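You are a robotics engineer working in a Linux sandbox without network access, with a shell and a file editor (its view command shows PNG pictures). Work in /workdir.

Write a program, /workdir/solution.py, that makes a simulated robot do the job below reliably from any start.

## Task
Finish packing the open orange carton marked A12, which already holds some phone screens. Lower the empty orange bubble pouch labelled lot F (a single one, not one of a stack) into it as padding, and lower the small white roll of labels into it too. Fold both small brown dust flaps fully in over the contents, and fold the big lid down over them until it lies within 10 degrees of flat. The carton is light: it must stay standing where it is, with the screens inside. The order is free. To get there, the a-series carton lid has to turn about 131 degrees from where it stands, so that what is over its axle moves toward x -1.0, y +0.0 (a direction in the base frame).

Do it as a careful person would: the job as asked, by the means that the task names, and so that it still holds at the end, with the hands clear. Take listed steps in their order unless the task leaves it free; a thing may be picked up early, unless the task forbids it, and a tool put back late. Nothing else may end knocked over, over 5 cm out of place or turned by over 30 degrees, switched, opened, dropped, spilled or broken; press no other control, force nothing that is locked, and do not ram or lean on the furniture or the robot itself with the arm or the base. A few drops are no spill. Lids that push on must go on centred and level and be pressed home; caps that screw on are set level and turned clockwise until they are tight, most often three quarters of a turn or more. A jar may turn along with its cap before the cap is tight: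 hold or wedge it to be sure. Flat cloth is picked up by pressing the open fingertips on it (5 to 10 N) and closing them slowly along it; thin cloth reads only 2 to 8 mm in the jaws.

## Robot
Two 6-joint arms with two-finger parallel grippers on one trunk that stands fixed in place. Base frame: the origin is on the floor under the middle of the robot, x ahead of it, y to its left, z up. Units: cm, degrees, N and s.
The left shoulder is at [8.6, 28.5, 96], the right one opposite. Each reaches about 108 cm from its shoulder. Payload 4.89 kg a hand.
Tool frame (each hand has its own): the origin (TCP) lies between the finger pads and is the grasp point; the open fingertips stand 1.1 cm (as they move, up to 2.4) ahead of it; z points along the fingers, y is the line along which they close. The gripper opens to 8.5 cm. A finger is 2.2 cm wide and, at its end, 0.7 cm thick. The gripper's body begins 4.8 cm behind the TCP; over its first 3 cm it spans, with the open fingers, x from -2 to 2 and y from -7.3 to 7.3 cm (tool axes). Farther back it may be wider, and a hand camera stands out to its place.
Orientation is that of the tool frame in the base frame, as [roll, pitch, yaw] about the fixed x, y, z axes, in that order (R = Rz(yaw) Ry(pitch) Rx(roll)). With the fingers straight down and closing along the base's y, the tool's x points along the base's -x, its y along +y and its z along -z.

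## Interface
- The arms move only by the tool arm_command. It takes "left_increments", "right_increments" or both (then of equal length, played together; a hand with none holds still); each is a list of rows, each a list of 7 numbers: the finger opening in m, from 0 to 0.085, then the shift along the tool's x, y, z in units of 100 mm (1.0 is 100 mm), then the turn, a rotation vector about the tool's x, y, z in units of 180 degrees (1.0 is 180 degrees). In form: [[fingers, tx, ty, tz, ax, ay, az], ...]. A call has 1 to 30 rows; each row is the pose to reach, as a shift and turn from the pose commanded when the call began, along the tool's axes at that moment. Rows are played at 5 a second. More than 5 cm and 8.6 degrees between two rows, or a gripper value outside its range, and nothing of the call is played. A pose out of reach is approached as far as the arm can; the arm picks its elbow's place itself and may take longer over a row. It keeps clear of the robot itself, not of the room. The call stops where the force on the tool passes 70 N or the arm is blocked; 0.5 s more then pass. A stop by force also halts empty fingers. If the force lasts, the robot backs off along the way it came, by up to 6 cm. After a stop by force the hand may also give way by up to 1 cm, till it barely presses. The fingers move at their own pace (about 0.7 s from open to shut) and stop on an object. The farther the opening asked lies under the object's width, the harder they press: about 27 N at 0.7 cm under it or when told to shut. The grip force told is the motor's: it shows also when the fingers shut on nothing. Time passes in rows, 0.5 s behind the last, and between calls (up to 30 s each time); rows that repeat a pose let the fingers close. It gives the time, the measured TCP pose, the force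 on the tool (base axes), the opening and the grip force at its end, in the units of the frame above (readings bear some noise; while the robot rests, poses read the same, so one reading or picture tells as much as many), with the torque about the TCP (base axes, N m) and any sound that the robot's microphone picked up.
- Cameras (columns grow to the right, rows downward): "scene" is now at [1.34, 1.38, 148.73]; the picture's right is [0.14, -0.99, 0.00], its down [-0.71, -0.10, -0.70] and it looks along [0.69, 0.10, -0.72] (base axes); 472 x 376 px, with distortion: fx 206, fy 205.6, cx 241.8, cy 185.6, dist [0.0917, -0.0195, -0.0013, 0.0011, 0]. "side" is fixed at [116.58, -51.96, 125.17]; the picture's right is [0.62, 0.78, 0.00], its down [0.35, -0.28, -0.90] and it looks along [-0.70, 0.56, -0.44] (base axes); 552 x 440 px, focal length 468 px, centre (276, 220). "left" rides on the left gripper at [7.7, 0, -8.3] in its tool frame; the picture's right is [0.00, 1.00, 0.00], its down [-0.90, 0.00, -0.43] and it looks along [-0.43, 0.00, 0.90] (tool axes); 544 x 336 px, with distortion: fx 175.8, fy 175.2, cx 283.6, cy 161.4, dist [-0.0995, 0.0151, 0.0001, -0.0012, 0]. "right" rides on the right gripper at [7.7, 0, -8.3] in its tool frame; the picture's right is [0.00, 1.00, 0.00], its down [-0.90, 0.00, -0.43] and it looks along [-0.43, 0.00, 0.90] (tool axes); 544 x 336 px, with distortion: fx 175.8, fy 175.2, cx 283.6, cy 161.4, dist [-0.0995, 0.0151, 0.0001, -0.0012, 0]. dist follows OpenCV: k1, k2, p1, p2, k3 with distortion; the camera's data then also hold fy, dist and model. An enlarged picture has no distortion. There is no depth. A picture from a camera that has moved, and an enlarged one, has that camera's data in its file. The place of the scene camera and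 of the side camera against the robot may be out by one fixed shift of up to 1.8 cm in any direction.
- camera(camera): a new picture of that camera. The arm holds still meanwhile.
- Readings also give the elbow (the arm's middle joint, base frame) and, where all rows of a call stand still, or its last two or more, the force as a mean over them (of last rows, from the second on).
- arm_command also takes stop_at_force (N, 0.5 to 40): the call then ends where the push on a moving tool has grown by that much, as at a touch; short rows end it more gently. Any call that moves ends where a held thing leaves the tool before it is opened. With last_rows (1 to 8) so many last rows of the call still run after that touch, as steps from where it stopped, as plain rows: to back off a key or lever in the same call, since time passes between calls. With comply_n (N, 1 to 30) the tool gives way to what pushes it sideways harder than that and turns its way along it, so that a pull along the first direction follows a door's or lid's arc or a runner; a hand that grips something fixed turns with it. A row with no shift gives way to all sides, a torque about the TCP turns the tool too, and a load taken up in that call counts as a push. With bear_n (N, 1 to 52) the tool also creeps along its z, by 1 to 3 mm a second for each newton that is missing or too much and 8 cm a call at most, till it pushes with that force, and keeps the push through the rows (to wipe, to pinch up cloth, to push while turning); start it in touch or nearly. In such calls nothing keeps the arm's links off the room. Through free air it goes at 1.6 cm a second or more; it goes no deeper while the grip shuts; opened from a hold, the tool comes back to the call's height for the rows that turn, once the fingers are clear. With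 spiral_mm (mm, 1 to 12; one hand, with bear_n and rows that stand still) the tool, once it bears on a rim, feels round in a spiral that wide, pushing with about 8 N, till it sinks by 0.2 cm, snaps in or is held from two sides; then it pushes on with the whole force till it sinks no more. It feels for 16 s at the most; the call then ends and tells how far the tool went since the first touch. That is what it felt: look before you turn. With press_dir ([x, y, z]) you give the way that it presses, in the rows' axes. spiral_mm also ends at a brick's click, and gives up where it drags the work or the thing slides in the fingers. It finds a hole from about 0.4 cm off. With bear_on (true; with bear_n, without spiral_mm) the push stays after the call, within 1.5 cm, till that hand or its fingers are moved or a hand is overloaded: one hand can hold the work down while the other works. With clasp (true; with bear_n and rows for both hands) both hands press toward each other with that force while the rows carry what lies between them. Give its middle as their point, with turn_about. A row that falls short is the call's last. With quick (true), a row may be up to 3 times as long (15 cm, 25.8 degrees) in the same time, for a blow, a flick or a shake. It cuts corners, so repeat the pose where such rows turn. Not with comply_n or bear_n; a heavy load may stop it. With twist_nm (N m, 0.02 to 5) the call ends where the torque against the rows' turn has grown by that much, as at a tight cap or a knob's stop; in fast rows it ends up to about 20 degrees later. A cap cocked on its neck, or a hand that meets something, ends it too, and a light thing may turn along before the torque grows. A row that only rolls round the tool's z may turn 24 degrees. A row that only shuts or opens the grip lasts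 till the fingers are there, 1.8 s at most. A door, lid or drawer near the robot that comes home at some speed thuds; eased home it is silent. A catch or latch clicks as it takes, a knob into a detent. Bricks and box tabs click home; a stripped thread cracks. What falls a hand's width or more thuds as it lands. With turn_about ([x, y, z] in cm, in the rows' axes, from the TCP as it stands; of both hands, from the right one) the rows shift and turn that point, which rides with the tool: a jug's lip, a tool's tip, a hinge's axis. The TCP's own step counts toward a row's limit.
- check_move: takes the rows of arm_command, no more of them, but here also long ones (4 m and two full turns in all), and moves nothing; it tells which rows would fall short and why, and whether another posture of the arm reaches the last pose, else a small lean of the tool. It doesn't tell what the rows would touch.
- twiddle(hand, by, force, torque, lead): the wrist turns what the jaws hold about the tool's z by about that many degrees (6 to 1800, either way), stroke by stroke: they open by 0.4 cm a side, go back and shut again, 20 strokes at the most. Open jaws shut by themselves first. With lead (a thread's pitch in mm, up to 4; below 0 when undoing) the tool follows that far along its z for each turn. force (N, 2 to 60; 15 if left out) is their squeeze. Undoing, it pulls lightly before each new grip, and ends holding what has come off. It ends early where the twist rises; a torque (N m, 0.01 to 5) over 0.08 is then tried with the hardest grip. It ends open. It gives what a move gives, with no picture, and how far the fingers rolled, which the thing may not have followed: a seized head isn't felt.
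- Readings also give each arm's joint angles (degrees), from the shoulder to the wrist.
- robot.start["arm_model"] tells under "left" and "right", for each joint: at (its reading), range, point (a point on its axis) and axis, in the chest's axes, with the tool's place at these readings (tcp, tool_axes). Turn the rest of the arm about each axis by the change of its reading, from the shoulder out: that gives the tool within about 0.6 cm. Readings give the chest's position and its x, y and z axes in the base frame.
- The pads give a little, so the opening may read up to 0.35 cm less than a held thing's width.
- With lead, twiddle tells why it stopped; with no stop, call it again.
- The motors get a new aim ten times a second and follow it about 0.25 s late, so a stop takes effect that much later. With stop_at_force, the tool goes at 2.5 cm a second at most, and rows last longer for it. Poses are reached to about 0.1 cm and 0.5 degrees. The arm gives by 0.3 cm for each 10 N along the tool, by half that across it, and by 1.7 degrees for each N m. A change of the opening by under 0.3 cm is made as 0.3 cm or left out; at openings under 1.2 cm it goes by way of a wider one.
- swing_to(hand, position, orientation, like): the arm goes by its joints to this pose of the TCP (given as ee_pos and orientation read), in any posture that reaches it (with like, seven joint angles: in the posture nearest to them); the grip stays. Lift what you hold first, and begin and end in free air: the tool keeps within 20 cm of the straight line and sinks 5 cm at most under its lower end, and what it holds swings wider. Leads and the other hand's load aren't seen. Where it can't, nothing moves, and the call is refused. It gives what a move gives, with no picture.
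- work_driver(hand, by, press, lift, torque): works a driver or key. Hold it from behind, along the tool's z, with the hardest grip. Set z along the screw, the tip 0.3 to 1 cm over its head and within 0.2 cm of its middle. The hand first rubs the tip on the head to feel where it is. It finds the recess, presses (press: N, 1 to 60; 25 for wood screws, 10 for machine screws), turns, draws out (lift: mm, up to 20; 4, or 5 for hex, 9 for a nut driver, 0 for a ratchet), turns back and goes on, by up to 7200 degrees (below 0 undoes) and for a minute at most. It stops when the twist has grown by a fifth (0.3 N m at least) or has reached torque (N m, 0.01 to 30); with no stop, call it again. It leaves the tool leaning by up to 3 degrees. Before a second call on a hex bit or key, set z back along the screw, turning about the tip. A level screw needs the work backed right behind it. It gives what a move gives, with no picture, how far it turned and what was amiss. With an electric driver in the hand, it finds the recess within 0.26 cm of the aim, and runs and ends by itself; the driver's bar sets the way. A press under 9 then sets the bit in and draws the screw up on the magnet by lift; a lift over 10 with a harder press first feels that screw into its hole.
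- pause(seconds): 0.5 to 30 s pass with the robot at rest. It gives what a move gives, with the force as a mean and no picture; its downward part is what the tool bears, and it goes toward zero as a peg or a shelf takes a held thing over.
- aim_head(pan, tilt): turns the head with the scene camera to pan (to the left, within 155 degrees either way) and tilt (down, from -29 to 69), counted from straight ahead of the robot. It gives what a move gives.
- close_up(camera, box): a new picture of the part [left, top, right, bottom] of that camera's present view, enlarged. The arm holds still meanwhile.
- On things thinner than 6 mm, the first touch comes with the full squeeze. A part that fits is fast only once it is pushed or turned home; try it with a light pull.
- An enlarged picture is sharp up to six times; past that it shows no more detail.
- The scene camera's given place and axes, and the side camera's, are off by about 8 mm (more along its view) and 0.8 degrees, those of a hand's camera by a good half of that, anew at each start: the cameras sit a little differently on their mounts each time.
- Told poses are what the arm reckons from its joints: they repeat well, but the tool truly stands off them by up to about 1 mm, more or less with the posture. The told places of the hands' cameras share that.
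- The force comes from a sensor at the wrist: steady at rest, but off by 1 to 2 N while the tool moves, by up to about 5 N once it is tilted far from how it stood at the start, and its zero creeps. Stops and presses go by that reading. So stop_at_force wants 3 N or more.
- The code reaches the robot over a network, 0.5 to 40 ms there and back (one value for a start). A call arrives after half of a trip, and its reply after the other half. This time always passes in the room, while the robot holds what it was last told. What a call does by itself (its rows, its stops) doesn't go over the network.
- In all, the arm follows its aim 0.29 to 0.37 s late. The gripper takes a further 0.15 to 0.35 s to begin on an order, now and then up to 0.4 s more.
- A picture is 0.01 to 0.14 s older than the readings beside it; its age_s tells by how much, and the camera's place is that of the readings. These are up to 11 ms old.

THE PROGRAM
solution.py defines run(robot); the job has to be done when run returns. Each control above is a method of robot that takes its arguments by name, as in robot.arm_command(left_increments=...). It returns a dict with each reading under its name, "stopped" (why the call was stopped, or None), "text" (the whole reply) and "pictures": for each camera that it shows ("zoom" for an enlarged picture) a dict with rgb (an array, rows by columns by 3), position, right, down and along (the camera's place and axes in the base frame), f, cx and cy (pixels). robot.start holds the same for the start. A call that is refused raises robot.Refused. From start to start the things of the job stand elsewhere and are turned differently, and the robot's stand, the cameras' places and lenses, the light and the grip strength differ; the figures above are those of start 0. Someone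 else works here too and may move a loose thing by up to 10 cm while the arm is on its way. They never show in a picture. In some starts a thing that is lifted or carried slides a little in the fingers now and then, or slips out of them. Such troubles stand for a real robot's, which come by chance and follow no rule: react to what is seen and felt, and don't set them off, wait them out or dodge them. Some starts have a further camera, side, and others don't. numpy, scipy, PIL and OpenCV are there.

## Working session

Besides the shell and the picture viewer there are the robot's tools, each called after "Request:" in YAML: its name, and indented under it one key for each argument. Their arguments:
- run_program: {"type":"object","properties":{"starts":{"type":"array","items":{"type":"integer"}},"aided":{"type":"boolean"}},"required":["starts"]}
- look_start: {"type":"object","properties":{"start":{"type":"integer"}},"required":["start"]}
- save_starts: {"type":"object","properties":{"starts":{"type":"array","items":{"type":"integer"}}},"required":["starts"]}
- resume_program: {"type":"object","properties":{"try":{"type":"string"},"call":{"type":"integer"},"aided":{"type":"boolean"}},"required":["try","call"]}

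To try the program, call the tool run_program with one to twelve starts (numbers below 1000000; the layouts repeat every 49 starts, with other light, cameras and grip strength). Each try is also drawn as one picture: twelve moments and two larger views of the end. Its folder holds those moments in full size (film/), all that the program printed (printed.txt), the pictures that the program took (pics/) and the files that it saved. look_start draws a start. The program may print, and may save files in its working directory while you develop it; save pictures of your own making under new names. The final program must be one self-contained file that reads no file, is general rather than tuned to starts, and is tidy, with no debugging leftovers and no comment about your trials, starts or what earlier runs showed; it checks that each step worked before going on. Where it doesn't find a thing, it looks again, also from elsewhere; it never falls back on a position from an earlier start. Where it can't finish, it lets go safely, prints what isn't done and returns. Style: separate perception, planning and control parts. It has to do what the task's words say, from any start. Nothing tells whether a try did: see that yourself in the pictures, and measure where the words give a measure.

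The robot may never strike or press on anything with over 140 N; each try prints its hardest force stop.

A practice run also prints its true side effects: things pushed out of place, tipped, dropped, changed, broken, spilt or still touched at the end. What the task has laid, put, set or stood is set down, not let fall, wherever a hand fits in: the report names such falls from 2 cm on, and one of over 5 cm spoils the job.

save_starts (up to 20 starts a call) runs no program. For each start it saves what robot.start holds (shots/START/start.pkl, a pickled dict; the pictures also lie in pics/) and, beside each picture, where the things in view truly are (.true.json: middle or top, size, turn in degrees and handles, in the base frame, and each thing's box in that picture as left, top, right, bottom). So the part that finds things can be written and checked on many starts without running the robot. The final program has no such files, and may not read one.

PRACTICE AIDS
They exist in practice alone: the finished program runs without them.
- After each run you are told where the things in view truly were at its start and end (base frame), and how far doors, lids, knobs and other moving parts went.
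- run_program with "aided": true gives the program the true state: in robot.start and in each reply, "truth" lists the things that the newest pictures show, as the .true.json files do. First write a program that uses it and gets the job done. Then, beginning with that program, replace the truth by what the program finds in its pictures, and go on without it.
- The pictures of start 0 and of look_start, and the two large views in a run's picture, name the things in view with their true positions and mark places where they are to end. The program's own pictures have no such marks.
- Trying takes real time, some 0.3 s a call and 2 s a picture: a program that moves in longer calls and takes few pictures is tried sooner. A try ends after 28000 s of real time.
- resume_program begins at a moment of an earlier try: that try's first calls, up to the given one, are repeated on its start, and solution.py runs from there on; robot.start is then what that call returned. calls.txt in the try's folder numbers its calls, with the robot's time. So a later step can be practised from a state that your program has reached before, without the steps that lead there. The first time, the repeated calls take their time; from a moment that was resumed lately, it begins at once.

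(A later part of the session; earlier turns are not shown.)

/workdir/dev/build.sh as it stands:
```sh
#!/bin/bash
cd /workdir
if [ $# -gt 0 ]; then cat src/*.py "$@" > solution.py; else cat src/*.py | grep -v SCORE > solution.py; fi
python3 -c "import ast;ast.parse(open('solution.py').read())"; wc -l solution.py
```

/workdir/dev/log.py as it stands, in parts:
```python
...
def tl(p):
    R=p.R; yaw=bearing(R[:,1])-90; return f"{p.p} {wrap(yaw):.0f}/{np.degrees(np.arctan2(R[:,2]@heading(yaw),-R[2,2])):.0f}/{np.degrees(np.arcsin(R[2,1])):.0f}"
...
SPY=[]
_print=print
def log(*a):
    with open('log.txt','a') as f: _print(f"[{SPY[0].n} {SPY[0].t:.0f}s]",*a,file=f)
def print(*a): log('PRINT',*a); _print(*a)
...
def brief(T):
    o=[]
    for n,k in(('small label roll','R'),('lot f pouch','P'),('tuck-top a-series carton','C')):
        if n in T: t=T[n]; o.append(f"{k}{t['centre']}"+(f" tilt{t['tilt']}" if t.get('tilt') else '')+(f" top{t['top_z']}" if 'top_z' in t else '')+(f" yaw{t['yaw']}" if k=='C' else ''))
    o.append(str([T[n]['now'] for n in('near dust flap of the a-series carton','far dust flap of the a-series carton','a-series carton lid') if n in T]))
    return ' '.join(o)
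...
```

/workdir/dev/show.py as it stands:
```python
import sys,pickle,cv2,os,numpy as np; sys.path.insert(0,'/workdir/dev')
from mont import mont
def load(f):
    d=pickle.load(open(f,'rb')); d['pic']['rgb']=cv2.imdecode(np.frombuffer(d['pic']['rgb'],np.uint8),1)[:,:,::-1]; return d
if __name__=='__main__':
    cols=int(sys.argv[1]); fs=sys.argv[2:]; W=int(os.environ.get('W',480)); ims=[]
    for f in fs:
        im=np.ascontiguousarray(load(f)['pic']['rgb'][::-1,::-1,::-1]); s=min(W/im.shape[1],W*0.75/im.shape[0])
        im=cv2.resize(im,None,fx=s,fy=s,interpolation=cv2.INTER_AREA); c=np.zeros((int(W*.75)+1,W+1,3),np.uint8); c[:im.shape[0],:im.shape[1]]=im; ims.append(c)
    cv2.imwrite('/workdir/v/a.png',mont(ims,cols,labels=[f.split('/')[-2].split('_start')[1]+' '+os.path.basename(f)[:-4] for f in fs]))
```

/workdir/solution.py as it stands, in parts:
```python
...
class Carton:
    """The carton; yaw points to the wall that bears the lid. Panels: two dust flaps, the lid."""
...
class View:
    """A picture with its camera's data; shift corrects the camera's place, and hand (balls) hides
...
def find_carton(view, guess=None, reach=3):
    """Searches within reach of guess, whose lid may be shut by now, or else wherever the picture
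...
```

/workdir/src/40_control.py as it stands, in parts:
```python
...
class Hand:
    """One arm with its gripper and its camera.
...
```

Request:
run_program:
  starts: [5001,5010,5016,5025,5037,2989,2993,3024,3033,3034]
  aided: false

```text
start 5001: the program ran to its end; ended at 214 s after 78 calls; force stops 0; side effects: none; picture: runs/024_start5001/film.png
truly, at the start (base frame, cm): lot f pouch middle [83.9, -15.5, 75.4]; tuck-top a-series carton middle [75.0, 15.0, 80.1], turned 0.0 degrees; small label roll middle [64.4, -15.0, 76.8], turned 115.0 degrees; near dust flap of the a-series carton middle [74.9, 3.7, 86.7], turned to 142.1 degrees (shut 0.0, open 150.0); far dust flap of the a-series carton middle [74.9, 26.3, 86.7], turned to 142.1 degrees (shut 0.0, open 150.0); a-series carton lid middle [83.7, 15.0, 88.9], turned to 135.4 degrees (shut 0.0, open 175.0); lamp head middle [80.1, -27.5, 128.8], turned to -72.0 degrees (shut 0.0, open -72.0); a-series carton tuck flap middle [86.6, 15.0, 93.3], turned to 18.0 degrees (shut 4.0, open 90.0)
truly, at the end (base frame, cm): lot f pouch middle [75.1, 14.9, 80.9]; tuck-top a-series carton middle [75.1, 15.0, 80.1], turned 0.0 degrees; small label roll middle [75.3, 15.0, 78.2], turned 159.0 degrees; near dust flap of the a-series carton middle [75.0, 7.7, 85.2], turned to -5.0 degrees (shut 0.0, open 150.0); far dust flap of the a-series carton middle [74.9, 22.3, 85.2], turned to -5.0 degrees (shut 0.0, open 150.0); a-series carton lid middle [75.2, 15.0, 85.9], turned to 4.1 degrees (shut 0.0, open 175.0)
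truly, parts that move: near dust flap of the a-series carton turns from 0 (shut) to 150 (open) degrees: 142.1 at the start, -5 to 142.2 on the way, -5 at the end; far dust flap of the a-series carton turns from 0 (shut) to 150 (open) degrees: 142.1 at the start, -5 to 142.2 on the way, -5 at the end; a-series carton lid turns from 0 (shut) to 175 (open) degrees: 135.4 at the start, 2.2 to 136.2 on the way, 4.1 at the end; lamp head turns from 0 (shut) to -72 (open) degrees: -72 at the start, -72 to -72 on the way, -72 at the end; a-series carton tuck flap turns from 4 (shut) to 90 (open) degrees: 18 at the start, 17.9 to 34.6 on the way, 23 at the end; lamp switch turns from -12 (shut) to 12 (open) degrees: 12 at the start, 12 to 12 on the way, 12 at the end; chair seat turns from 0 (shut) to 90 (open) degrees: 0 at the start, 0 to 0 on the way, 0 at the end; tester switch turns from -12 (shut) to 12 (open) degrees: -12 at the start, -12 to -12 on the way, -12 at the end
The carton is packed and shut.

start 5010: the program ran to its end; ended at 250 s after 89 calls; force stops 0; side effects: none; picture: runs/024_start5010/film.png
truly, at the start (base frame, cm): lot f pouch middle [83.9, -20.5, 75.4]; tuck-top a-series carton middle [75.0, 10.0, 80.1], turned 0.0 degrees; small label roll middle [66.7, -17.8, 76.8], turned 169.0 degrees; near dust flap of the a-series carton middle [74.9, -1.3, 86.7], turned to 142.1 degrees (shut 0.0, open 150.0); far dust flap of the a-series carton middle [74.9, 21.3, 86.7], turned to 142.1 degrees (shut 0.0, open 150.0); a-series carton lid middle [83.7, 10.0, 88.9], turned to 135.4 degrees (shut 0.0, open 175.0)
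truly, at the end (base frame, cm): lot f pouch middle [75.0, 10.0, 81.1]; tuck-top a-series carton middle [75.0, 10.0, 80.1], turned 0.0 degrees; small label roll middle [75.1, 9.8, 78.2], turned -152.0 degrees; near dust flap of the a-series carton middle [74.9, 2.6, 85.2], turned to -5.0 degrees (shut 0.0, open 150.0); far dust flap of the a-series carton middle [74.9, 17.3, 85.2], turned to -5.0 degrees (shut 0.0, open 150.0); a-series carton lid middle [75.2, 10.0, 85.9], turned to 4.1 degrees (shut 0.0, open 175.0)
truly, parts that move: near dust flap of the a-series carton turns from 0 (shut) to 150 (open) degrees: 142.1 at the start, -5 to 142.2 on the way, -5 at the end; far dust flap of the a-series carton turns from 0 (shut) to 150 (open) degrees: 142.1 at the start, -5 to 142.2 on the way, -5 at the end; a-series carton lid turns from 0 (shut) to 175 (open) degrees: 135.4 at the start, 2.4 to 136.1 on the way, 4.1 at the end; lamp switch turns from -12 (shut) to 12 (open) degrees: 12 at the start, 12 to 12 on the way, 12 at the end; a-series carton tuck flap turns from 4 (shut) to 90 (open) degrees: 18 at the start, 17.9 to 33.4 on the way, 23 at the end; lamp head turns from 0 (shut) to -72 (open) degrees: -72 at the start, -72 to -72 on the way, -72 at the end; chair seat turns from 0 (shut) to 90 (open) degrees: 0 at the start, 0 to 0 on the way, 0 at the end; tester switch turns from -12 (shut) to 12 (open) degrees: -12 at the start, -12 to -12 on the way, -12 at the end
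The carton is packed and shut.

start 5016: the program ran to its end; ended at 285 s after 98 calls; force stops 0; side effects: none; picture: runs/024_start5016/film.png
truly, at the start (base frame, cm): lot f pouch middle [78.9, -20.5, 75.4]; tuck-top a-series carton middle [70.0, 10.0, 80.1], turned 0.0 degrees; small label roll middle [58.1, -7.4, 76.8], turned 91.0 degrees; near dust flap of the a-series carton middle [69.9, -1.3, 86.7], turned to 142.1 degrees (shut 0.0, open 150.0); far dust flap of the a-series carton middle [69.9, 21.3, 86.7], turned to 142.1 degrees (shut 0.0, open 150.0); a-series carton lid middle [78.7, 10.0, 88.9], turned to 135.4 degrees (shut 0.0, open 175.0); a-series carton tuck flap middle [81.6, 10.0, 93.3], turned to 18.0 degrees (shut 4.0, open 90.0)
truly, at the end (base frame, cm): lot f pouch middle [70.1, 9.5, 81.0]; tuck-top a-series carton middle [70.0, 9.9, 80.1], turned 0.0 degrees; small label roll middle [70.1, 9.9, 78.2], turned 93.0 degrees; near dust flap of the a-series carton middle [69.9, 2.6, 85.2], turned to -5.0 degrees (shut 0.0, open 150.0); far dust flap of the a-series carton middle [69.9, 17.3, 85.2], turned to -5.0 degrees (shut 0.0, open 150.0); a-series carton lid middle [70.2, 9.9, 85.9], turned to 4.2 degrees (shut 0.0, open 175.0); sticker scrap middle [57.3, -61.1, 75.0], turned -80.0 degrees
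truly, parts that move: near dust flap of the a-series carton turns from 0 (shut) to 150 (open) degrees: 142.1 at the start, -5 to 142.1 on the way, -5 at the end; far dust flap of the a-series carton turns from 0 (shut) to 150 (open) degrees: 142.1 at the start, -5 to 142.2 on the way, -5 at the end; a-series carton lid turns from 0 (shut) to 175 (open) degrees: 135.4 at the start, 2.5 to 136.1 on the way, 4.2 at the end; a-series carton tuck flap turns from 4 (shut) to 90 (open) degrees: 18 at the start, 17.9 to 32.6 on the way, 22.7 at the end; lamp switch turns from -12 (shut) to 12 (open) degrees: 12 at the start, 12 to 12 on the way, 12 at the end; lamp head turns from 0 (shut) to -72 (open) degrees: -72 at the start, -72 to -72 on the way, -72 at the end; chair seat turns from 0 (shut) to 90 (open) degrees: 0 at the start, 0 to 0 on the way, 0 at the end; tester switch turns from -12 (shut) to 12 (open) degrees: -12 at the start, -12 to -12 on the way, -12 at the end
Setback in lowering the label roll into the carton: the fingers did not close across the roll's middle.
The carton is packed and shut.

start 5025: the program ran to its end; ended at 254 s after 89 calls; force stops 0; side effects: none; picture: runs/024_start5025/film.png
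truly, at the start (base frame, cm): lot f pouch middle [83.9, -20.5, 75.4]; tuck-top a-series carton middle [75.0, 10.0, 80.1], turned 0.0 degrees; small label roll middle [68.6, -10.7, 76.8], turned 108.0 degrees; near dust flap of the a-series carton middle [74.9, -1.3, 86.7], turned to 142.1 degrees (shut 0.0, open 150.0); far dust flap of the a-series carton middle [74.9, 21.3, 86.7], turned to 142.1 degrees (shut 0.0, open 150.0); a-series carton lid middle [83.7, 10.0, 88.9], turned to 135.4 degrees (shut 0.0, open 175.0); a-series carton tuck flap middle [86.6, 10.0, 93.3], turned to 18.0 degrees (shut 4.0, open 90.0)
truly, at the end (base frame, cm): lot f pouch middle [75.0, 10.4, 81.2]; tuck-top a-series carton middle [75.0, 10.0, 80.1], turned 0.0 degrees; small label roll middle [75.1, 9.8, 78.2], turned 87.0 degrees; near dust flap of the a-series carton middle [74.9, 2.7, 85.2], turned to -5.0 degrees (shut 0.0, open 150.0); far dust flap of the a-series carton middle [74.9, 17.4, 85.2], turned to -5.0 degrees (shut 0.0, open 150.0); a-series carton lid middle [75.2, 10.0, 85.9], turned to 4.1 degrees (shut 0.0, open 175.0)
truly, parts that move: near dust flap of the a-series carton turns from 0 (shut) to 150 (open) degrees: 142.1 at the start, -5 to 142.2 on the way, -5 at the end; far dust flap of the a-series carton turns from 0 (shut) to 150 (open) degrees: 142.1 at the start, -5 to 142.2 on the way, -5 at the end; a-series carton lid turns from 0 (shut) to 175 (open) degrees: 135.4 at the start, 2.5 to 141.1 on the way, 4.1 at the end; a-series carton tuck flap turns from 4 (shut) to 90 (open) degrees: 18 at the start, 17.9 to 32.6 on the way, 23 at the end; lamp switch turns from -12 (shut) to 12 (open) degrees: 12 at the start, 12 to 12 on the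 way, 12 at the end; lamp head turns from 0 (shut) to -72 (open) degrees: -72 at the start, -72 to -72 on the way, -72 at the end; chair seat turns from 0 (shut) to 90 (open) degrees: 0 at the start, 0 to 0 on the way, 0 at the end; tester switch turns from -12 (shut) to 12 (open) degrees: -12 at the start, -12 to -12 on the way, -12 at the end
The carton is packed and shut.

start 5037: the program ran to its end; ended at 251 s after 91 calls; force stops 0; side effects: none; picture: runs/024_start5037/film.png
truly, at the start (base frame, cm): lot f pouch middle [83.9, -20.5, 75.4]; tuck-top a-series carton middle [75.0, 10.0, 80.1], turned 0.0 degrees; small label roll middle [69.2, -10.2, 76.8], turned 111.0 degrees; near dust flap of the a-series carton middle [74.9, -1.3, 86.7], turned to 142.1 degrees (shut 0.0, open 150.0); far dust flap of the a-series carton middle [74.9, 21.3, 86.7], turned to 142.1 degrees (shut 0.0, open 150.0); a-series carton lid middle [83.7, 10.0, 88.9], turned to 135.4 degrees (shut 0.0, open 175.0); a-series carton tuck flap middle [86.6, 10.0, 93.3], turned to 18.0 degrees (shut 4.0, open 90.0); lot f phone screen middle [75.0, 10.0, 76.3], turned 0.0 degrees
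truly, at the end (base frame, cm): lot f pouch middle [75.0, 10.0, 81.2]; tuck-top a-series carton middle [75.0, 9.9, 80.1], turned 0.0 degrees; small label roll middle [75.1, 9.9, 78.2], turned 93.0 degrees; near dust flap of the a-series carton middle [74.9, 2.5, 85.2], turned to -5.0 degrees (shut 0.0, open 150.0); far dust flap of the a-series carton middle [74.9, 17.2, 85.2], turned to -5.0 degrees (shut 0.0, open 150.0); a-series carton lid middle [75.2, 9.9, 85.9], turned to 4.1 degrees (shut 0.0, open 175.0)
truly, parts that move: near dust flap of the a-series carton turns from 0 (shut) to 150 (open) degrees: 142.1 at the start, -5 to 142.2 on the way, -5 at the end; far dust flap of the a-series carton turns from 0 (shut) to 150 (open) degrees: 142.1 at the start, -5 to 142.3 on the way, -5 at the end; a-series carton lid turns from 0 (shut) to 175 (open) degrees: 135.4 at the start, 2.7 to 136.2 on the way, 4.1 at the end; a-series carton tuck flap turns from 4 (shut) to 90 (open) degrees: 18 at the start, 17.9 to 31.2 on the way, 23 at the end; lamp switch turns from -12 (shut) to 12 (open) degrees: 12 at the start, 12 to 12 on the way, 12 at the end; lamp head turns from 0 (shut) to -72 (open) degrees: -72 at the start, -72 to -72 on the way, -72 at the end; chair seat turns from 0 (shut) to 90 (open) degrees: 0 at the start, 0 to 0 on the way, 0 at the end; tester switch turns from -12 (shut) to 12 (open) degrees: -12 at the start, -12 to -12 on the way, -12 at the end
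The carton is packed and shut.

start 2989: the program ran to its end; ended at 251 s after 90 calls; force stops 0; side effects: none; picture: runs/024_start2989/film.png
truly, at the start (base frame, cm): lot f pouch middle [83.9, -20.5, 75.4]; tuck-top a-series carton middle [68.9, 12.8, 80.1], turned 0.0 degrees; small label roll middle [66.9, -27.1, 76.8], turned 10.0 degrees; near dust flap of the a-series carton middle [68.7, 1.5, 86.7], turned to 142.1 degrees (shut 0.0, open 150.0); far dust flap of the a-series carton middle [68.9, 24.1, 86.7], turned to 142.1 degrees (shut 0.0, open 150.0); a-series carton lid middle [77.6, 12.7, 88.9], turned to 135.4 degrees (shut 0.0, open 175.0); lamp head middle [80.1, -32.5, 128.8], turned to -72.0 degrees (shut 0.0, open -72.0); a-series carton tuck flap middle [80.5, 12.7, 93.3], turned to 18.0 degrees (shut 4.0, open 90.0)
truly, at the end (base frame, cm): lot f pouch middle [69.0, 13.1, 81.1]; tuck-top a-series carton middle [68.9, 12.8, 80.1], turned -1.0 degrees; small label roll middle [69.2, 12.8, 78.2], turned 49.0 degrees; near dust flap of the a-series carton middle [68.7, 5.4, 85.2], turned to -5.0 degrees (shut 0.0, open 150.0); far dust flap of the a-series carton middle [68.9, 20.1, 85.2], turned to -5.0 degrees (shut 0.0, open 150.0); a-series carton lid middle [69.1, 12.8, 85.9], turned to 4.1 degrees (shut 0.0, open 175.0)
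truly, parts that move: near dust flap of the a-series carton turns from 0 (shut) to 150 (open) degrees: 142.1 at the start, -5 to 142.1 on the way, -5 at the end; far dust flap of the a-series carton turns from 0 (shut) to 150 (open) degrees: 142.1 at the start, -5 to 142.2 on the way, -5 at the end; a-series carton lid turns from 0 (shut) to 175 (open) degrees: 135.4 at the start, 2.3 to 136.1 on the way, 4.1 at the end; lamp head turns from 0 (shut) to -72 (open) degrees: -72 at the start, -72 to -72 on the way, -72 at the end; a-series carton tuck flap turns from 4 (shut) to 90 (open) degrees: 18 at the start, 17.9 to 33.8 on the way, 22.9 at the end; lamp switch turns from -12 (shut) to 12 (open) degrees: 12 at the start, 12 to 12 on the way, 12 at the end; chair seat turns from 0 (shut) to 90 (open) degrees: 0 at the start, 0 to 0 on the way, 0 at the end; tester switch turns from -12 (shut) to 12 (open) degrees: -12 at the start, -12 to -12 on the way, -12 at the end
The carton is packed and shut.

start 2993: the program ran to its end; ended at 294 s after 99 calls; force stops 0; side effects: none; picture: runs/024_start2993/film.png
truly, at the start (base frame, cm): lot f pouch middle [88.9, -25.5, 75.4]; tuck-top a-series carton middle [80.0, 5.0, 80.1], turned 0.0 degrees; small label roll middle [68.4, 1.1, 76.8], turned 172.0 degrees; near dust flap of the a-series carton middle [79.9, -6.3, 86.7], turned to 142.1 degrees (shut 0.0, open 150.0); far dust flap of the a-series carton middle [79.9, 16.3, 86.7], turned to 142.1 degrees (shut 0.0, open 150.0); a-series carton lid middle [88.7, 5.0, 88.9], turned to 135.4 degrees (shut 0.0, open 175.0); lamp head middle [85.1, -37.5, 128.8], turned to -72.0 degrees (shut 0.0, open -72.0)
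truly, at the end (base frame, cm): lot f pouch middle [79.7, 4.8, 81.2]; tuck-top a-series carton middle [79.8, 5.0, 80.1], turned 0.0 degrees; small label roll middle [80.1, 4.6, 78.2], turned 120.0 degrees; near dust flap of the a-series carton middle [79.7, -2.4, 85.2], turned to -5.0 degrees (shut 0.0, open 150.0); far dust flap of the a-series carton middle [79.7, 12.3, 85.2], turned to -5.0 degrees (shut 0.0, open 150.0); a-series carton lid middle [80.0, 5.0, 85.9], turned to 4.1 degrees (shut 0.0, open 175.0)
truly, parts that move: near dust flap of the a-series carton turns from 0 (shut) to 150 (open) degrees: 142.1 at the start, -5 to 142.2 on the way, -5 at the end; far dust flap of the a-series carton turns from 0 (shut) to 150 (open) degrees: 142.1 at the start, -5 to 142.3 on the way, -5 at the end; a-series carton lid turns from 0 (shut) to 175 (open) degrees: 135.4 at the start, 2.3 to 151.8 on the way, 4.1 at the end; lamp head turns from 0 (shut) to -72 (open) degrees: -72 at the start, -72 to -72 on the way, -72 at the end; a-series carton tuck flap turns from 4 (shut) to 90 (open) degrees: 18 at the start, 17.9 to 33.7 on the way, 22.9 at the end; chair seat turns from 0 (shut) to 90 (open) degrees: 0 at the start, 0 to 0 on the way, 0 at the end; tester switch turns from -12 (shut) to 12 (open) degrees: -12 at the start, -12 to -12 on the way, -12 at the end; test key slides from 0 (shut) to 2 (open) mm: -0 at the start, -0 to -0 on the way, -0 at the end
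The carton is packed and shut.

start 3024: the program ran to its end; ended at 289 s after 109 calls; force stops 0; side effects: none; picture: runs/024_start3024/film.png
truly, at the start (base frame, cm): lot f pouch middle [88.9, -25.5, 75.4]; tuck-top a-series carton middle [82.8, -10.2, 80.1], turned 90.0 degrees; small label roll middle [70.2, -31.7, 76.8], turned 6.0 degrees; near dust flap of the a-series carton middle [94.1, -10.4, 86.7], turned to 142.1 degrees (shut 0.0, open 150.0); far dust flap of the a-series carton middle [71.5, -10.2, 86.7], turned to 142.1 degrees (shut 0.0, open 150.0); a-series carton lid middle [82.9, -1.5, 88.9], turned to 135.4 degrees (shut 0.0, open 175.0); a-series carton tuck flap middle [82.9, 1.4, 93.3], turned to 18.0 degrees (shut 4.0, open 90.0); lamp switch middle [81.1, -37.4, 129.3], turned to 12.0 degrees (shut -12.0, open 12.0); lamp head middle [85.1, -37.5, 128.8], turned to -72.0 degrees (shut 0.0, open -72.0)
truly, at the end (base frame, cm): lot f pouch middle [82.6, -10.1, 80.2]; tuck-top a-series carton middle [82.8, -10.2, 80.1], turned 90.0 degrees; small label roll middle [86.0, -10.3, 78.2], turned 74.0 degrees; near dust flap of the a-series carton middle [90.1, -10.4, 85.2], turned to -5.0 degrees (shut 0.0, open 150.0); far dust flap of the a-series carton middle [75.4, -10.2, 85.2], turned to -5.0 degrees (shut 0.0, open 150.0); a-series carton lid middle [82.8, -10.0, 85.9], turned to 4.2 degrees (shut 0.0, open 175.0)
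truly, parts that move: near dust flap of the a-series carton turns from 0 (shut) to 150 (open) degrees: 142.1 at the start, -5 to 142.2 on the way, -5 at the end; far dust flap of the a-series carton turns from 0 (shut) to 150 (open) degrees: 142.1 at the start, -5 to 142.3 on the way, -5 at the end; a-series carton lid turns from 0 (shut) to 175 (open) degrees: 135.4 at the start, 2.3 to 136.2 on the way, 4.2 at the end; a-series carton tuck flap turns from 4 (shut) to 90 (open) degrees: 18 at the start, 17.9 to 34.3 on the way, 22.8 at the end; lamp switch turns from -12 (shut) to 12 (open) degrees: 12 at the start, 12 to 12 on the way, 12 at the end; lamp head turns from 0 (shut) to -72 (open) degrees: -72 at the start, -72 to -72 on the way, -72 at the end; lighter button slides from 0 (shut) to 4 (open) mm: -0 at the start, -0 to -0 on the way, -0 at the end; chair seat turns from 0 (shut) to 90 (open) degrees: 0 at the start, 0 to 0 on the way, 0 at the end
Setback in lowering the label roll into the carton: the fingers did not close across the roll's middle.
The carton is packed and shut.

start 3033: the program ran to its end; ended at 427 s after 128 calls; force stops 0; side effects: none; picture: runs/024_start3033/film.png
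truly, at the start (base frame, cm): lot f pouch middle [88.9, -20.5, 75.4]; tuck-top a-series carton middle [76.0, -6.2, 80.1], turned -180.0 degrees; small label roll middle [74.6, -22.9, 76.8], turned 46.0 degrees; near dust flap of the a-series carton middle [76.1, 5.1, 86.7], turned to 142.1 degrees (shut 0.0, open 150.0); far dust flap of the a-series carton middle [76.2, -17.5, 86.7], turned to 142.1 degrees (shut 0.0, open 150.0); a-series carton lid middle [67.3, -6.3, 88.9], turned to 135.4 degrees (shut 0.0, open 175.0); a-series carton tuck flap middle [64.4, -6.3, 93.3], turned to 18.0 degrees (shut 4.0, open 90.0); lamp head middle [85.1, -32.5, 128.8], turned to -72.0 degrees (shut 0.0, open -72.0)
truly, at the end (base frame, cm): lot f pouch middle [75.9, -6.0, 81.1]; tuck-top a-series carton middle [76.0, -5.9, 80.1], turned -180.0 degrees; small label roll middle [76.3, -7.6, 78.2], turned -129.0 degrees; near dust flap of the a-series carton middle [76.1, 1.4, 85.2], turned to -5.0 degrees (shut 0.0, open 150.0); far dust flap of the a-series carton middle [76.2, -13.3, 85.2], turned to -5.0 degrees (shut 0.0, open 150.0); a-series carton lid middle [75.8, -5.9, 85.9], turned to 4.1 degrees (shut 0.0, open 175.0)
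truly, parts that move: near dust flap of the a-series carton turns from 0 (shut) to 150 (open) degrees: 142.1 at the start, -5 to 142.2 on the way, -5 at the end; far dust flap of the a-series carton turns from 0 (shut) to 150 (open) degrees: 142.1 at the start, -5 to 142.3 on the way, -5 at the end; a-series carton lid turns from 0 (shut) to 175 (open) degrees: 135.4 at the start, 2.3 to 136.3 on the way, 4.1 at the end; a-series carton tuck flap turns from 4 (shut) to 90 (open) degrees: 18 at the start, 17.9 to 33.7 on the way, 22.9 at the end; lamp head turns from 0 (shut) to -72 (open) degrees: -72 at the start, -72 to -72 on the way, -72 at the end; lamp switch turns from -12 (shut) to 12 (open) degrees: 12 at the start, 12 to 12 on the way, 12 at the end; chair seat turns from 0 (shut) to 90 (open) degrees: 0 at the start, 0 to 0 on the way, 0 at the end; lighter button slides from 0 (shut) to 4 (open) mm: -0 at the start, -0 to -0 on the way, -0 at the end
The carton is packed and shut.

start 3034: the program ran to its end; ended at 285 s after 91 calls; force stops 0; side effects: none; picture: runs/024_start3034/film.png
truly, at the start (base frame, cm): lot f pouch middle [83.9, -20.5, 75.4]; tuck-top a-series carton middle [77.2, 15.9, 80.1], turned -179.0 degrees; small label roll middle [65.6, -26.4, 76.8], turned 51.0 degrees; near dust flap of the a-series carton middle [77.2, 27.2, 86.7], turned to 142.1 degrees (shut 0.0, open 150.0); far dust flap of the a-series carton middle [77.4, 4.6, 86.7], turned to 142.1 degrees (shut 0.0, open 150.0); a-series carton lid middle [68.5, 15.8, 88.9], turned to 135.4 degrees (shut 0.0, open 175.0); a-series carton tuck flap middle [65.6, 15.8, 93.3], turned to 18.0 degrees (shut 4.0, open 90.0)
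truly, at the end (base frame, cm): lot f pouch middle [77.2, 15.8, 81.1]; tuck-top a-series carton middle [77.2, 16.0, 80.1], turned -179.0 degrees; small label roll middle [77.1, 15.8, 78.2], turned -75.0 degrees; near dust flap of the a-series carton middle [77.2, 23.3, 85.2], turned to -5.0 degrees (shut 0.0, open 150.0); far dust flap of the a-series carton middle [77.4, 8.6, 85.2], turned to -5.0 degrees (shut 0.0, open 150.0); a-series carton lid middle [77.0, 16.0, 85.9], turned to 4.1 degrees (shut 0.0, open 175.0)
truly, parts that move: near dust flap of the a-series carton turns from 0 (shut) to 150 (open) degrees: 142.1 at the start, -5 to 142.2 on the way, -5 at the end; far dust flap of the a-series carton turns from 0 (shut) to 150 (open) degrees: 142.1 at the start, -5 to 142.3 on the way, -5 at the end; a-series carton lid turns from 0 (shut) to 175 (open) degrees: 135.4 at the start, 2.3 to 136.1 on the way, 4.1 at the end; a-series carton tuck flap turns from 4 (shut) to 90 (open) degrees: 18 at the start, 17.9 to 34.1 on the way, 22.9 at the end; lamp switch turns from -12 (shut) to 12 (open) degrees: 12 at the start, 12 to 12 on the way, 12 at the end; lamp head turns from 0 (shut) to -72 (open) degrees: -72 at the start, -72 to -72 on the way, -72 at the end; chair seat turns from 0 (shut) to 90 (open) degrees: 0 at the start, 0 to 0 on the way, 0 at the end
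The carton is packed and shut.
```

View /workdir/runs/024_start2993/film.png

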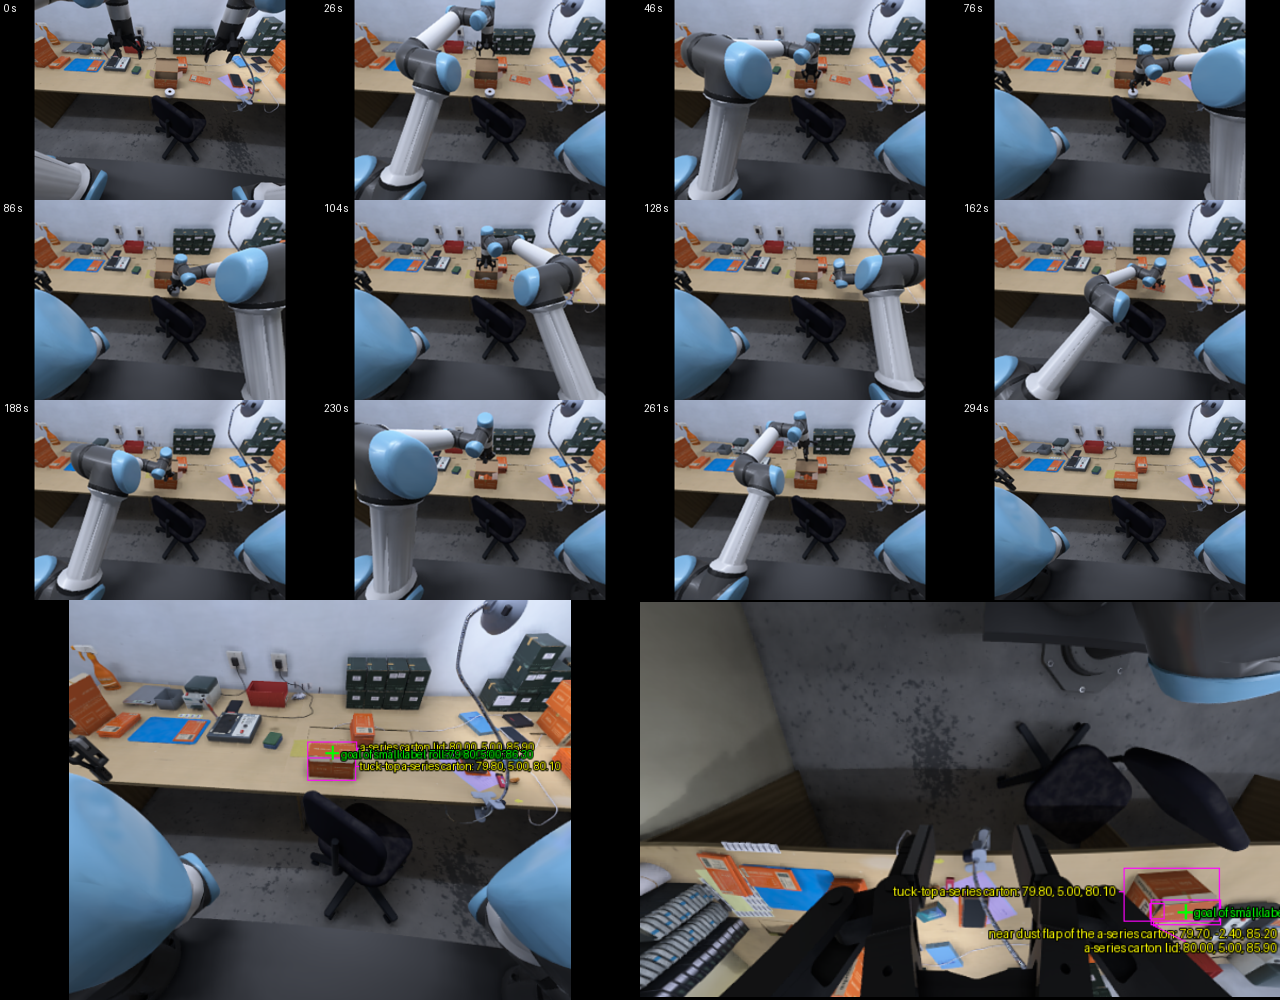

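```bash
cd /workdir/runs/024_start2993 && ls . film pics | head -80 && cut -c1-200 calls.txt
```

```text
.:
calls.txt
film
film.png
pics
printed.txt
solution.py

film:
00_0s.png
01_26s.png
02_46s.png
03_76s.png
04_86s.png
05_104s.png
06_128s.png
07_162s.png
08_188s.png
09_230s.png
10_261s.png
11_294s.png

pics:
000_left.json
000_left.png
000_right.json
000_right.png
000_scene.json
000_scene.png
000_side.json
000_side.png
006_left.json
006_left.png
009_left.json
009_left.png
010_zoom.json
010_zoom.png
013_left.json
013_left.png
014_zoom.json
014_zoom.png
019_left.json
019_left.png
020_zoom.json
020_zoom.png
024_left.json
024_left.png
031_right.json
031_right.png
032_zoom.json
032_zoom.png
050_right.json
050_right.png
051_zoom.json
051_zoom.png
054_right.json
054_right.png
055_zoom.json
055_zoom.png
059_right.json
059_right.png
069_left.json
069_left.png
070_zoom.json
070_zoom.png
074_left.json
074_left.png
088_left.json
088_left.png
089_zoom.json
089_zoom.png
100_left.json
100_left.png
101_zoom.json
101_zoom.png
112_left.json
112_left.png
113_zoom.json
113_zoom.png
123_left.json
1 3.1 s arm_command
2 4.8 s arm_command
3 8.8 s arm_command
4 12.1 s arm_command
5 12.2 s camera
6 16.5 s arm_command
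7 16.6 s camera
8 17.1 s close_up
9 25.9 s arm_command
10 26.0 s camera
11 26.5 s close_up
12 39.2 s arm_command
13 45.8 s arm_command
14 45.9 s camera
15 45.9 s close_up
16 47.1 s arm_command
17 53.3 s arm_command
18 53.4 s camera
19 55.6 s arm_command
20 56.7 s arm_command
21 69.4 s arm_command
22 75.6 s arm_command
23 75.6 s camera
24 76.1 s close_up
25 77.3 s arm_command
26 80.7 s arm_command
27 83.2 s arm_command
28 84.8 s arm_command
29 86.1 s arm_command
30 87.6 s arm_command
31 89.7 s arm_command
32 91.2 s arm_command
33 97.6 s arm_command
34 100.6 s arm_command
35 103.5 s arm_command
36 105.4 s arm_command
37 105.4 s camera
38 105.9 s close_up
39 117.5 s arm_command
40 117.5 s camera
41 117.9 s close_up
42 120.5 s arm_command
43 127.6 s arm_command
44 127.6 s camera
45 132.3 s arm_command
46 133.5 s arm_command
47 140.5 s arm_command
48 147.3 s arm_command
49 149.3 s arm_command
50 150.4 s arm_command
51 152.2 s arm_command
52 152.2 s camera
53 152.8 s close_up
54 155.3 s arm_command
55 161.9 s arm_command
56 161.9 s camera
57 166.7 s arm_command
58 167.8 s arm_command
59 170.0 s arm_command
60 175.9 s arm_command
61 179.8 s arm_command
62 181.5 s arm_command
63 188.1 s arm_command
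64 190.7 s arm_command
65 193.6 s arm_command
66 195.2 s arm_command
67 197.0 s arm_command
68 197.0 s camera
69 197.6 s close_up
70 202.7 s arm_command
71 204.9 s arm_command
72 211.6 s arm_command
73 216.4 s arm_command
74 218.6 s arm_command
75 219.9 s arm_command
76 221.7 s arm_command
77 223.7 s arm_command
78 223.7 s camera
79 224.3 s close_up
80 230.1 s arm_command
81 232.5 s arm_command
82 239.2 s arm_command
83 244.0 s arm_command
84 246.1 s arm_command
85 247.5 s arm_command
86 249.3 s arm_command
87 251.2 s arm_command
88 251.3 s camera
89 251.9 s close_up
90 260.8 s arm_command
91 267.5 s arm_command
92 274.3 s arm_command
93 277.0 s arm_command
94 279.7 s arm_command
95 281.0 s arm_command
96 284.9 s arm_command
97 284.9 s camera
98 285.5 s close_up
99 294.4 s arm_command
```

```bash
cd /workdir && ls runs/024_start2993/pics/*zoom.png && W=420 python3 dev/show.py 3 runs/024_start2993/pics/014_zoom.png runs/024_start2993/pics/051_zoom.png runs/024_start2993/pics/089_zoom.png runs/024_start2993/pics/101_zoom.png runs/024_start2993/pics/113_zoom.png runs/024_start2993/film/08_188s.png; cat dev/t_ang.py | head -40; cat dev/log.py
```

```text
runs/024_start2993/pics/010_zoom.png
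runs/024_start2993/pics/014_zoom.png
runs/024_start2993/pics/020_zoom.png
runs/024_start2993/pics/032_zoom.png
runs/024_start2993/pics/051_zoom.png
runs/024_start2993/pics/055_zoom.png
runs/024_start2993/pics/070_zoom.png
runs/024_start2993/pics/089_zoom.png
runs/024_start2993/pics/101_zoom.png
runs/024_start2993/pics/113_zoom.png
runs/024_start2993/pics/124_zoom.png
exec(open('dev/data.py').read().replace("open('src/20_perception.py').read()","open('src/20_perception.py').read().replace('    SCORE[0] = max(scores), max(s for','    SCORE[0] = max(scores[:9]), max(scores[50:]), max(s for')"))
fs=[f for r in ('016*','017*','018*','019*','02*') for f in files('carton',r)][int(sys.argv[1])::2]
for f in fs:
    d,v=getview(f)
    try: T=true_carton(d['alltruth'])
    except KeyError: continue
    def built(x): return Carton(np.r_[x[:2],75.],x[2],T.angles)
    C=built(fit_edges(v,v.colour,lambda x:carton_edges(built(x)),[*T.middle[:2],T.yaw],[1,1,5],(0.5,.3,.2),T.plates()))
    for k in range(3):
        if k<2 and T.angles[2]<90: continue
        panel_angle(v,C,k); print(short(f),'lid' if k==2 else 'flap','shut' if T.angles[k]<20 else 'open',f"{SCORE[0][0]:.2f} {SCORE[0][1]:.2f}")


# ---------------------------------------------------------------- development wrappers
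import pickle, time
np.set_printoptions(precision=2, suppress=True, linewidth=170)
TRUTH={}; SAVE=True; COUNT=[0]
def tl(p):
    R=p.R; yaw=bearing(R[:,1])-90; return f"{p.p} {wrap(yaw):.0f}/{np.degrees(np.arctan2(R[:,2]@heading(yaw),-R[2,2])):.0f}/{np.degrees(np.arcsin(R[2,1])):.0f}"
class Spy:
    def __init__(s,robot): s.r=robot; s.start=robot.start; s.Refused=robot.Refused; s.n=0; s.t=0; s.pic=None; s.note(robot.start); SPY.append(s)
    def note(s,rep):
        s.t=rep.get('time',s.t)
        if rep.get('pictures'):
            s.truth={t['name']:t for t in rep.get('truth') or []}; TRUTH.update(s.truth); s.pic=list(rep['pictures'].values())[0]
        return rep
    def __getattr__(s,name):
        def f(**kw):
            s.n+=1; rep=s.note(getattr(s.r,name)(**kw))
            if rep.get('stopped') and 'as much as was asked' not in rep['stopped']: log('STOP',rep['stopped'][:150])
            if 'ound' in rep.get('text','') : log('SOUND',[l for l in rep['text'].split('\n') if 'ound' in l])
            return rep
        return f
SPY=[]
_print=print
def log(*a):
    with open('log.txt','a') as f: _print(f"[{SPY[0].n} {SPY[0].t:.0f}s]",*a,file=f)
def print(*a): log('PRINT',*a); _print(*a)
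def wrapm(cls,name,show):
    old=getattr(cls,name)
    def new(self,*a,**k):
        r=old(self,*a,**k); show(self,r,*a,**k); return r
    setattr(cls,name,new)
def wrapf(name,show):
    old=globals()[name]
    def new(*a,**k):
        r=old(*a,**k); show(r,*a,**k); return r
    globals()[name]=new
wrapm(Hand,'feel',lambda h,r,*c,**k: log(' feel',h.name,r,h.pose.p,'goal',c[-1].p,'F',h.force,'w',h.width))
wrapm(Hand,'set_fingers',lambda h,r,o,**k: log(' fingers',h.name,o,'->',h.width,h.force) if abs(h.width-o)>0.15 else None)
wrapm(Hand,'bear',lambda h,r,*a: log(' bear',h.name,h.pose.p,h.force,h.width))
def _pp(r,w,thing,**k):
    if r is None: log('plan',thing,None)
    elif isinstance(r,Slide): log('plan',thing,'slide',r.arm.name,f"{r.cost:.1f}",tl(r.touch),r.shift[:2])
    else: log('plan',thing,r.grasp.arm.name,f"{r.cost:.1f}",tl(r.grasp.approach[-1]),'>',tl(r.placing.lowering[-1]))
wrapf('plan_packing',_pp)
wrapf('plan_fold',lambda r,w,i: log('fold',i,r and (r.arm.name,round(r.cost,1),r.opening,tl(r.hover))))
_view=Hand.view
def view(self,around=None):
    v=_view(self,around); v.truth=SPY[0].truth; v.raw=SPY[0].pic; v.hand=self; v.kept=False; return v
Hand.view=view
def keep(tag,view,**more):
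    if SAVE and not view.kept:
        view.kept=True; COUNT[0]+=1; pic=dict(view.raw); pic['rgb']=cv2.imencode('.png',np.ascontiguousarray(pic['rgb'][:,:,::-1]))[1].tobytes()
        pickle.dump(dict(pic=pic,truth=view.truth,alltruth=dict(TRUTH),hand=view.hand.name,pose=tuple(view.hand.pose),width=view.hand.width,error=view.hand.mount.error,**more),open(f'v{COUNT[0]:02d}_{tag}.pkl','wb'))
def true_carton(T):
    c=T['tuck-top a-series carton']; l=T['a-series carton lid']; ax=np.array(l['axis']); yaw=bearing(ax)-90
    C=Carton(np.r_[c['centre'][:2],75.],yaw); fl=[T.get(n+' dust flap of the a-series carton') for n in('near','far')]
    return replace(C,angles=(fl[0]['now'] if fl[0] else 142.,fl[1]['now'] if fl[1] else 142.,l['now']))
def true_pouch(T):
    p=T['lot f pouch']; co=np.array(p['corners']); return Item(np.r_[p['centre'][:2],75.],bearing(co[1]-co[2]+co[0]-co[3]))
def true_roll(T): return Item(np.r_[T['small label roll']['centre'][:2],75.])
def brief(T):
    o=[]
    for n,k in(('small label roll','R'),('lot f pouch','P'),('tuck-top a-series carton','C')):
        if n in T: t=T[n]; o.append(f"{k}{t['centre']}"+(f" tilt{t['tilt']}" if t.get('tilt') else '')+(f" top{t['top_z']}" if 'top_z' in t else '')+(f" yaw{t['yaw']}" if k=='C' else ''))
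    o.append(str([T[n]['now'] for n in('near dust flap of the a-series carton','far dust flap of the a-series carton','a-series carton lid') if n in T]))
    return ' '.join(o)
def sc(): return np.round(np.array(SCORE[0],float),2)
def tr(f,v):
    try: return f(v.truth)
    except KeyError: return None
def err(r,t): return '' if r is None or t is None else f"ERR {(r.middle-t.middle)[:2]} {wrap(2*(r.yaw-t.yaw))/2:.1f}"
def it(r): return r and f"{r.middle[:2]} {r.yaw:.1f}"
wrapf('find_lamp',lambda r,v: (keep('lamp',v),log('lamp',it(r),sc(),'mount',v.hand.mount.error)))
wrapf('find_carton',lambda r,v,g=None,**k: (keep('carton' if g else 'bench',v),log('carton',v.hand.name,it(r),r and np.round(r.angles),sc(),err(r,tr(true_carton,v)),brief(v.truth) if v.truth else '')))
wrapf('find_roll',lambda r,v,a,p=(): (keep('roll',v,area=a),log('roll',v.hand.name,it(r),sc(),err(r,tr(true_roll,v)))))
wrapf('find_pouch',lambda r,v,a,p=(): (keep('pouch',v,area=a),log('pouch',v.hand.name,it(r),sc(),err(r,tr(true_pouch,v)))))
wrapf('panel_angle',lambda r,v,c,i: log('angle',i,r,sc()))
wrapf('is_packed',lambda r,v,c,t: log('packed',t,r,sc()))
wrapf('find_creased_pouch',lambda r,v,a,p=(): (keep('pouch',v,area=a),log('creased',v.hand.name,it(r),np.round(SCORE[1:],2).tolist(),err(r,tr(true_pouch,v))),SCORE.__delitem__(slice(1,None))))
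_run=run
def run(robot): _run(Spy(robot))
wrapf('has_moved',lambda r,a,b,t,i,p,tol: (keep(t,b,area=square_around(i.middle,12)),log('has_moved',t,r,sc(),err(i,tr(true_pouch if t==POUCH else true_roll,b)))))Traceback (most recent call last):
  File "/workdir/dev/show.py", line 8, in <module>
    im=np.ascontiguousarray(load(f)['pic']['rgb'][::-1,::-1,::-1]); s=min(W/im.shape[1],W*0.75/im.shape[0])
                            ~~~~^^^
  File "/workdir/dev/show.py", line 4, in load
    d=pickle.load(open(f,'rb')); d['pic']['rgb']=cv2.imdecode(np.frombuffer(d['pic']['rgb'],np.uint8),1)[:,:,::-1]; return d
_pickle.UnpicklingError: A load persistent id instruction was encountered, but no persistent_load function was specified.
```

View /workdir/v/a.png

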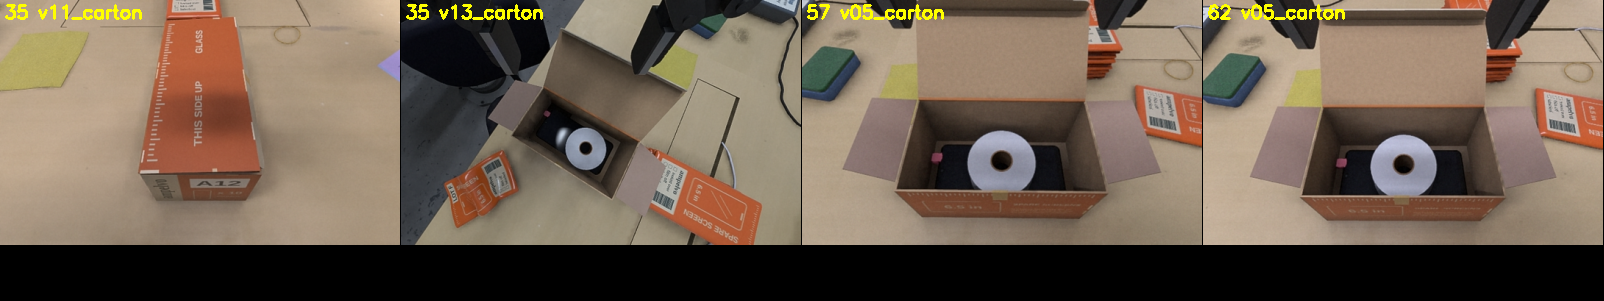

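```bash
cd /workdir && cat > dev/sheet.py <<'E'
import sys,cv2,numpy as np,os
W=int(os.environ.get('W',420)); H=int(W*.75); cols=int(sys.argv[1]); fs=sys.argv[2:]
rows=-(-len(fs)//cols); S=np.zeros((rows*H,cols*W,3),np.uint8)
for i,f in enumerate(fs):
    im=cv2.imread(f)
    if '/pics/' in f: im=im[::-1,::-1]
    s=min(W/im.shape[1],H/im.shape[0]); im=cv2.resize(im,None,fx=s,fy=s,interpolation=cv2.INTER_AREA)[:H,:W].copy()
    cv2.putText(im,f.split('start')[1].replace('/pics','').replace('/film','')[:-4],(4,16),0,.55,(0,255,255),2)
    S[i//cols*H:i//cols*H+im.shape[0],i%cols*W:i%cols*W+im.shape[1]]=im
cv2.imwrite('v/b.png',S)
E
P=runs/024_start2993/pics; python3 dev/sheet.py 3 $P/014_zoom.png $P/051_zoom.png $P/089_zoom.png $P/101_zoom.png $P/113_zoom.png $P/124_zoom.png
cat > dev/t_final.py <<'E'
import sys,json,glob,cv2,numpy as np
exec(open('solution.py').read())
def pic(f):
    d=json.load(open(f[:-4]+'.json')); d['rgb']=cv2.imread(f)[:,:,::-1]; return d
if __name__=='__main__':
    run_,x,y,yaw=sys.argv[1],*map(float,sys.argv[2:5])
    for n in sys.argv[5:]:
        d=pic(f'runs/{run_}/pics/{n}_zoom.png')
        c=find_carton(View(d),Carton(np.array([x,y,75.]),yaw)); print(n,c and (c.middle.round(1),round(c.yaw),np.round(c.angles)))
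E
cat $P/014_zoom.json; python3 dev/t_final.py 024_start2993 80 5 0 014 051 089 101 113 124
```

```text
{"position": [73.56, 4.92, 110.46], "right": [-0.003, 1.0, 0.0029], "down": [0.8951, 0.0015, 0.4459], "along": [0.4459, 0.004, -0.8951], "f": 352.0, "cx": 286.5, "cy": 188.5, "age_s": 0.016}014 (array([79.9,  4.6, 75. ]), 0, array([148., 131., 133.]))
051 (array([79.9,  5. , 75. ]), -1, array([137., 137., 130.]))
089 (array([79.9,  4.6, 75. ]), 0, array([149., 130., 150.]))
101 (array([79.9,  4.3, 75. ]), 0, array([ -4., 142., 154.]))
113 (array([79.9,  4.4, 75. ]), 0, array([ -5.,  -5., 154.]))
124 (array([79.9,  4.4, 75. ]), 0, array([140., 140.,   2.]))
```

View /workdir/v/b.png

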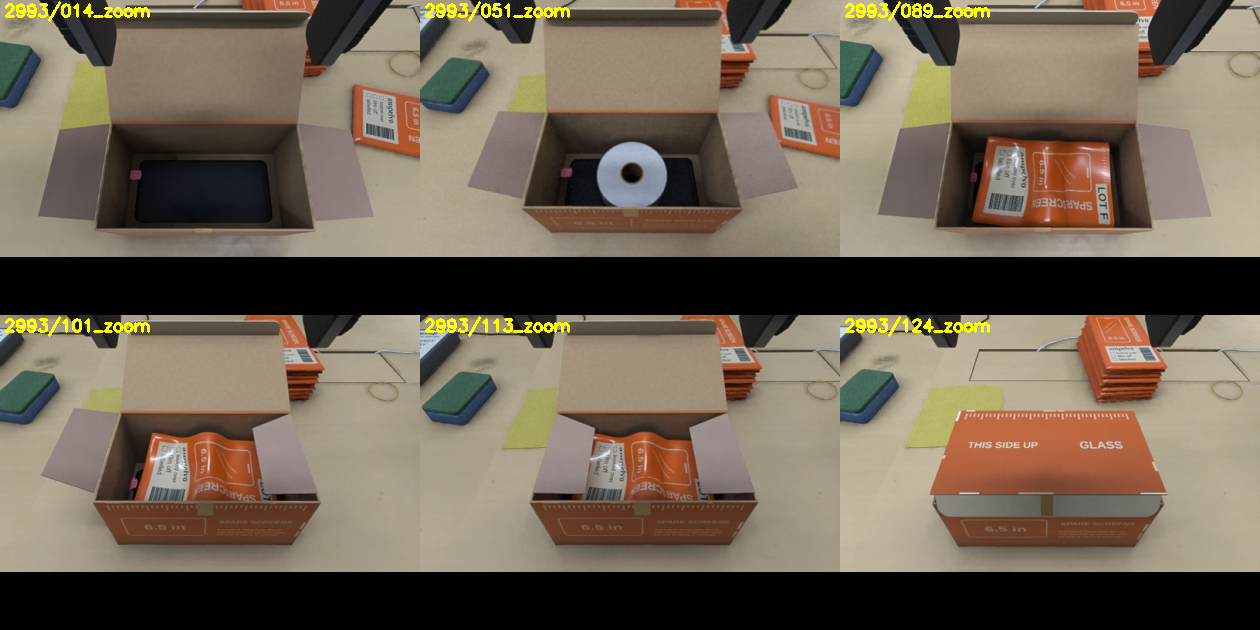

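```bash
cd /workdir && cat > dev/trace.py <<'E'


_play=Hand.play
def play(self,poses,openings=None,**o):
    r=_play(self,poses,openings,**o)
    with open('path.txt','a') as f:
        for p in poses: _print(SPY[0].n,self.name,self.opening,len(self.load),*np.round(p.p,2),*np.round(p.R.ravel(),4),file=f)
    if SPY[0].t>100 and SPY[0].t<215:
        rep=SPY[0].r.camera(camera='scene'); T={t['name']:t for t in rep.get('truth') or []}
        cv2.imwrite(f's{SPY[0].n:03d}.png',np.ascontiguousarray(rep['pictures']['scene']['rgb'][:,:,::-1]))
        try:
            rep=SPY[0].r.camera(camera='side'); T.update({t['name']:t for t in rep.get('truth') or []})
            cv2.imwrite(f'd{SPY[0].n:03d}.png',np.ascontiguousarray(rep['pictures']['side']['rgb'][:,:,::-1]))
        except Exception as e: pass
        log('  trace',self.name,tl(self.pose),brief(T))
    return r
Hand.play=play
E
dev/build.sh dev/log.py dev/trace.py; ls runs/024_start5025/pics | head -8; python3 dev/t_final.py 024_start5025 75 10 0 $(ls runs/024_start5025/pics | grep zoom.png | cut -c1-3)
```

```text
1731 solution.py
000_left.json
000_left.png
000_right.json
000_right.png
000_scene.json
000_scene.png
000_side.json
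000_side.pngTraceback (most recent call last):
  File "/workdir/dev/t_final.py", line 9, in <module>
    c=find_carton(View(d),Carton(np.array([x,y,75.]),yaw)); print(n,c and (c.middle.round(1),round(c.yaw),np.round(c.angles)))
  File "<string>", line 1667, in new
  File "<string>", line 721, in find_carton
  File "<string>", line 702, in fit_carton
  File "<string>", line 1667, in new
  File "<string>", line 1709, in <lambda>
  File "<string>", line 1657, in log
IndexError: list index out of range
```

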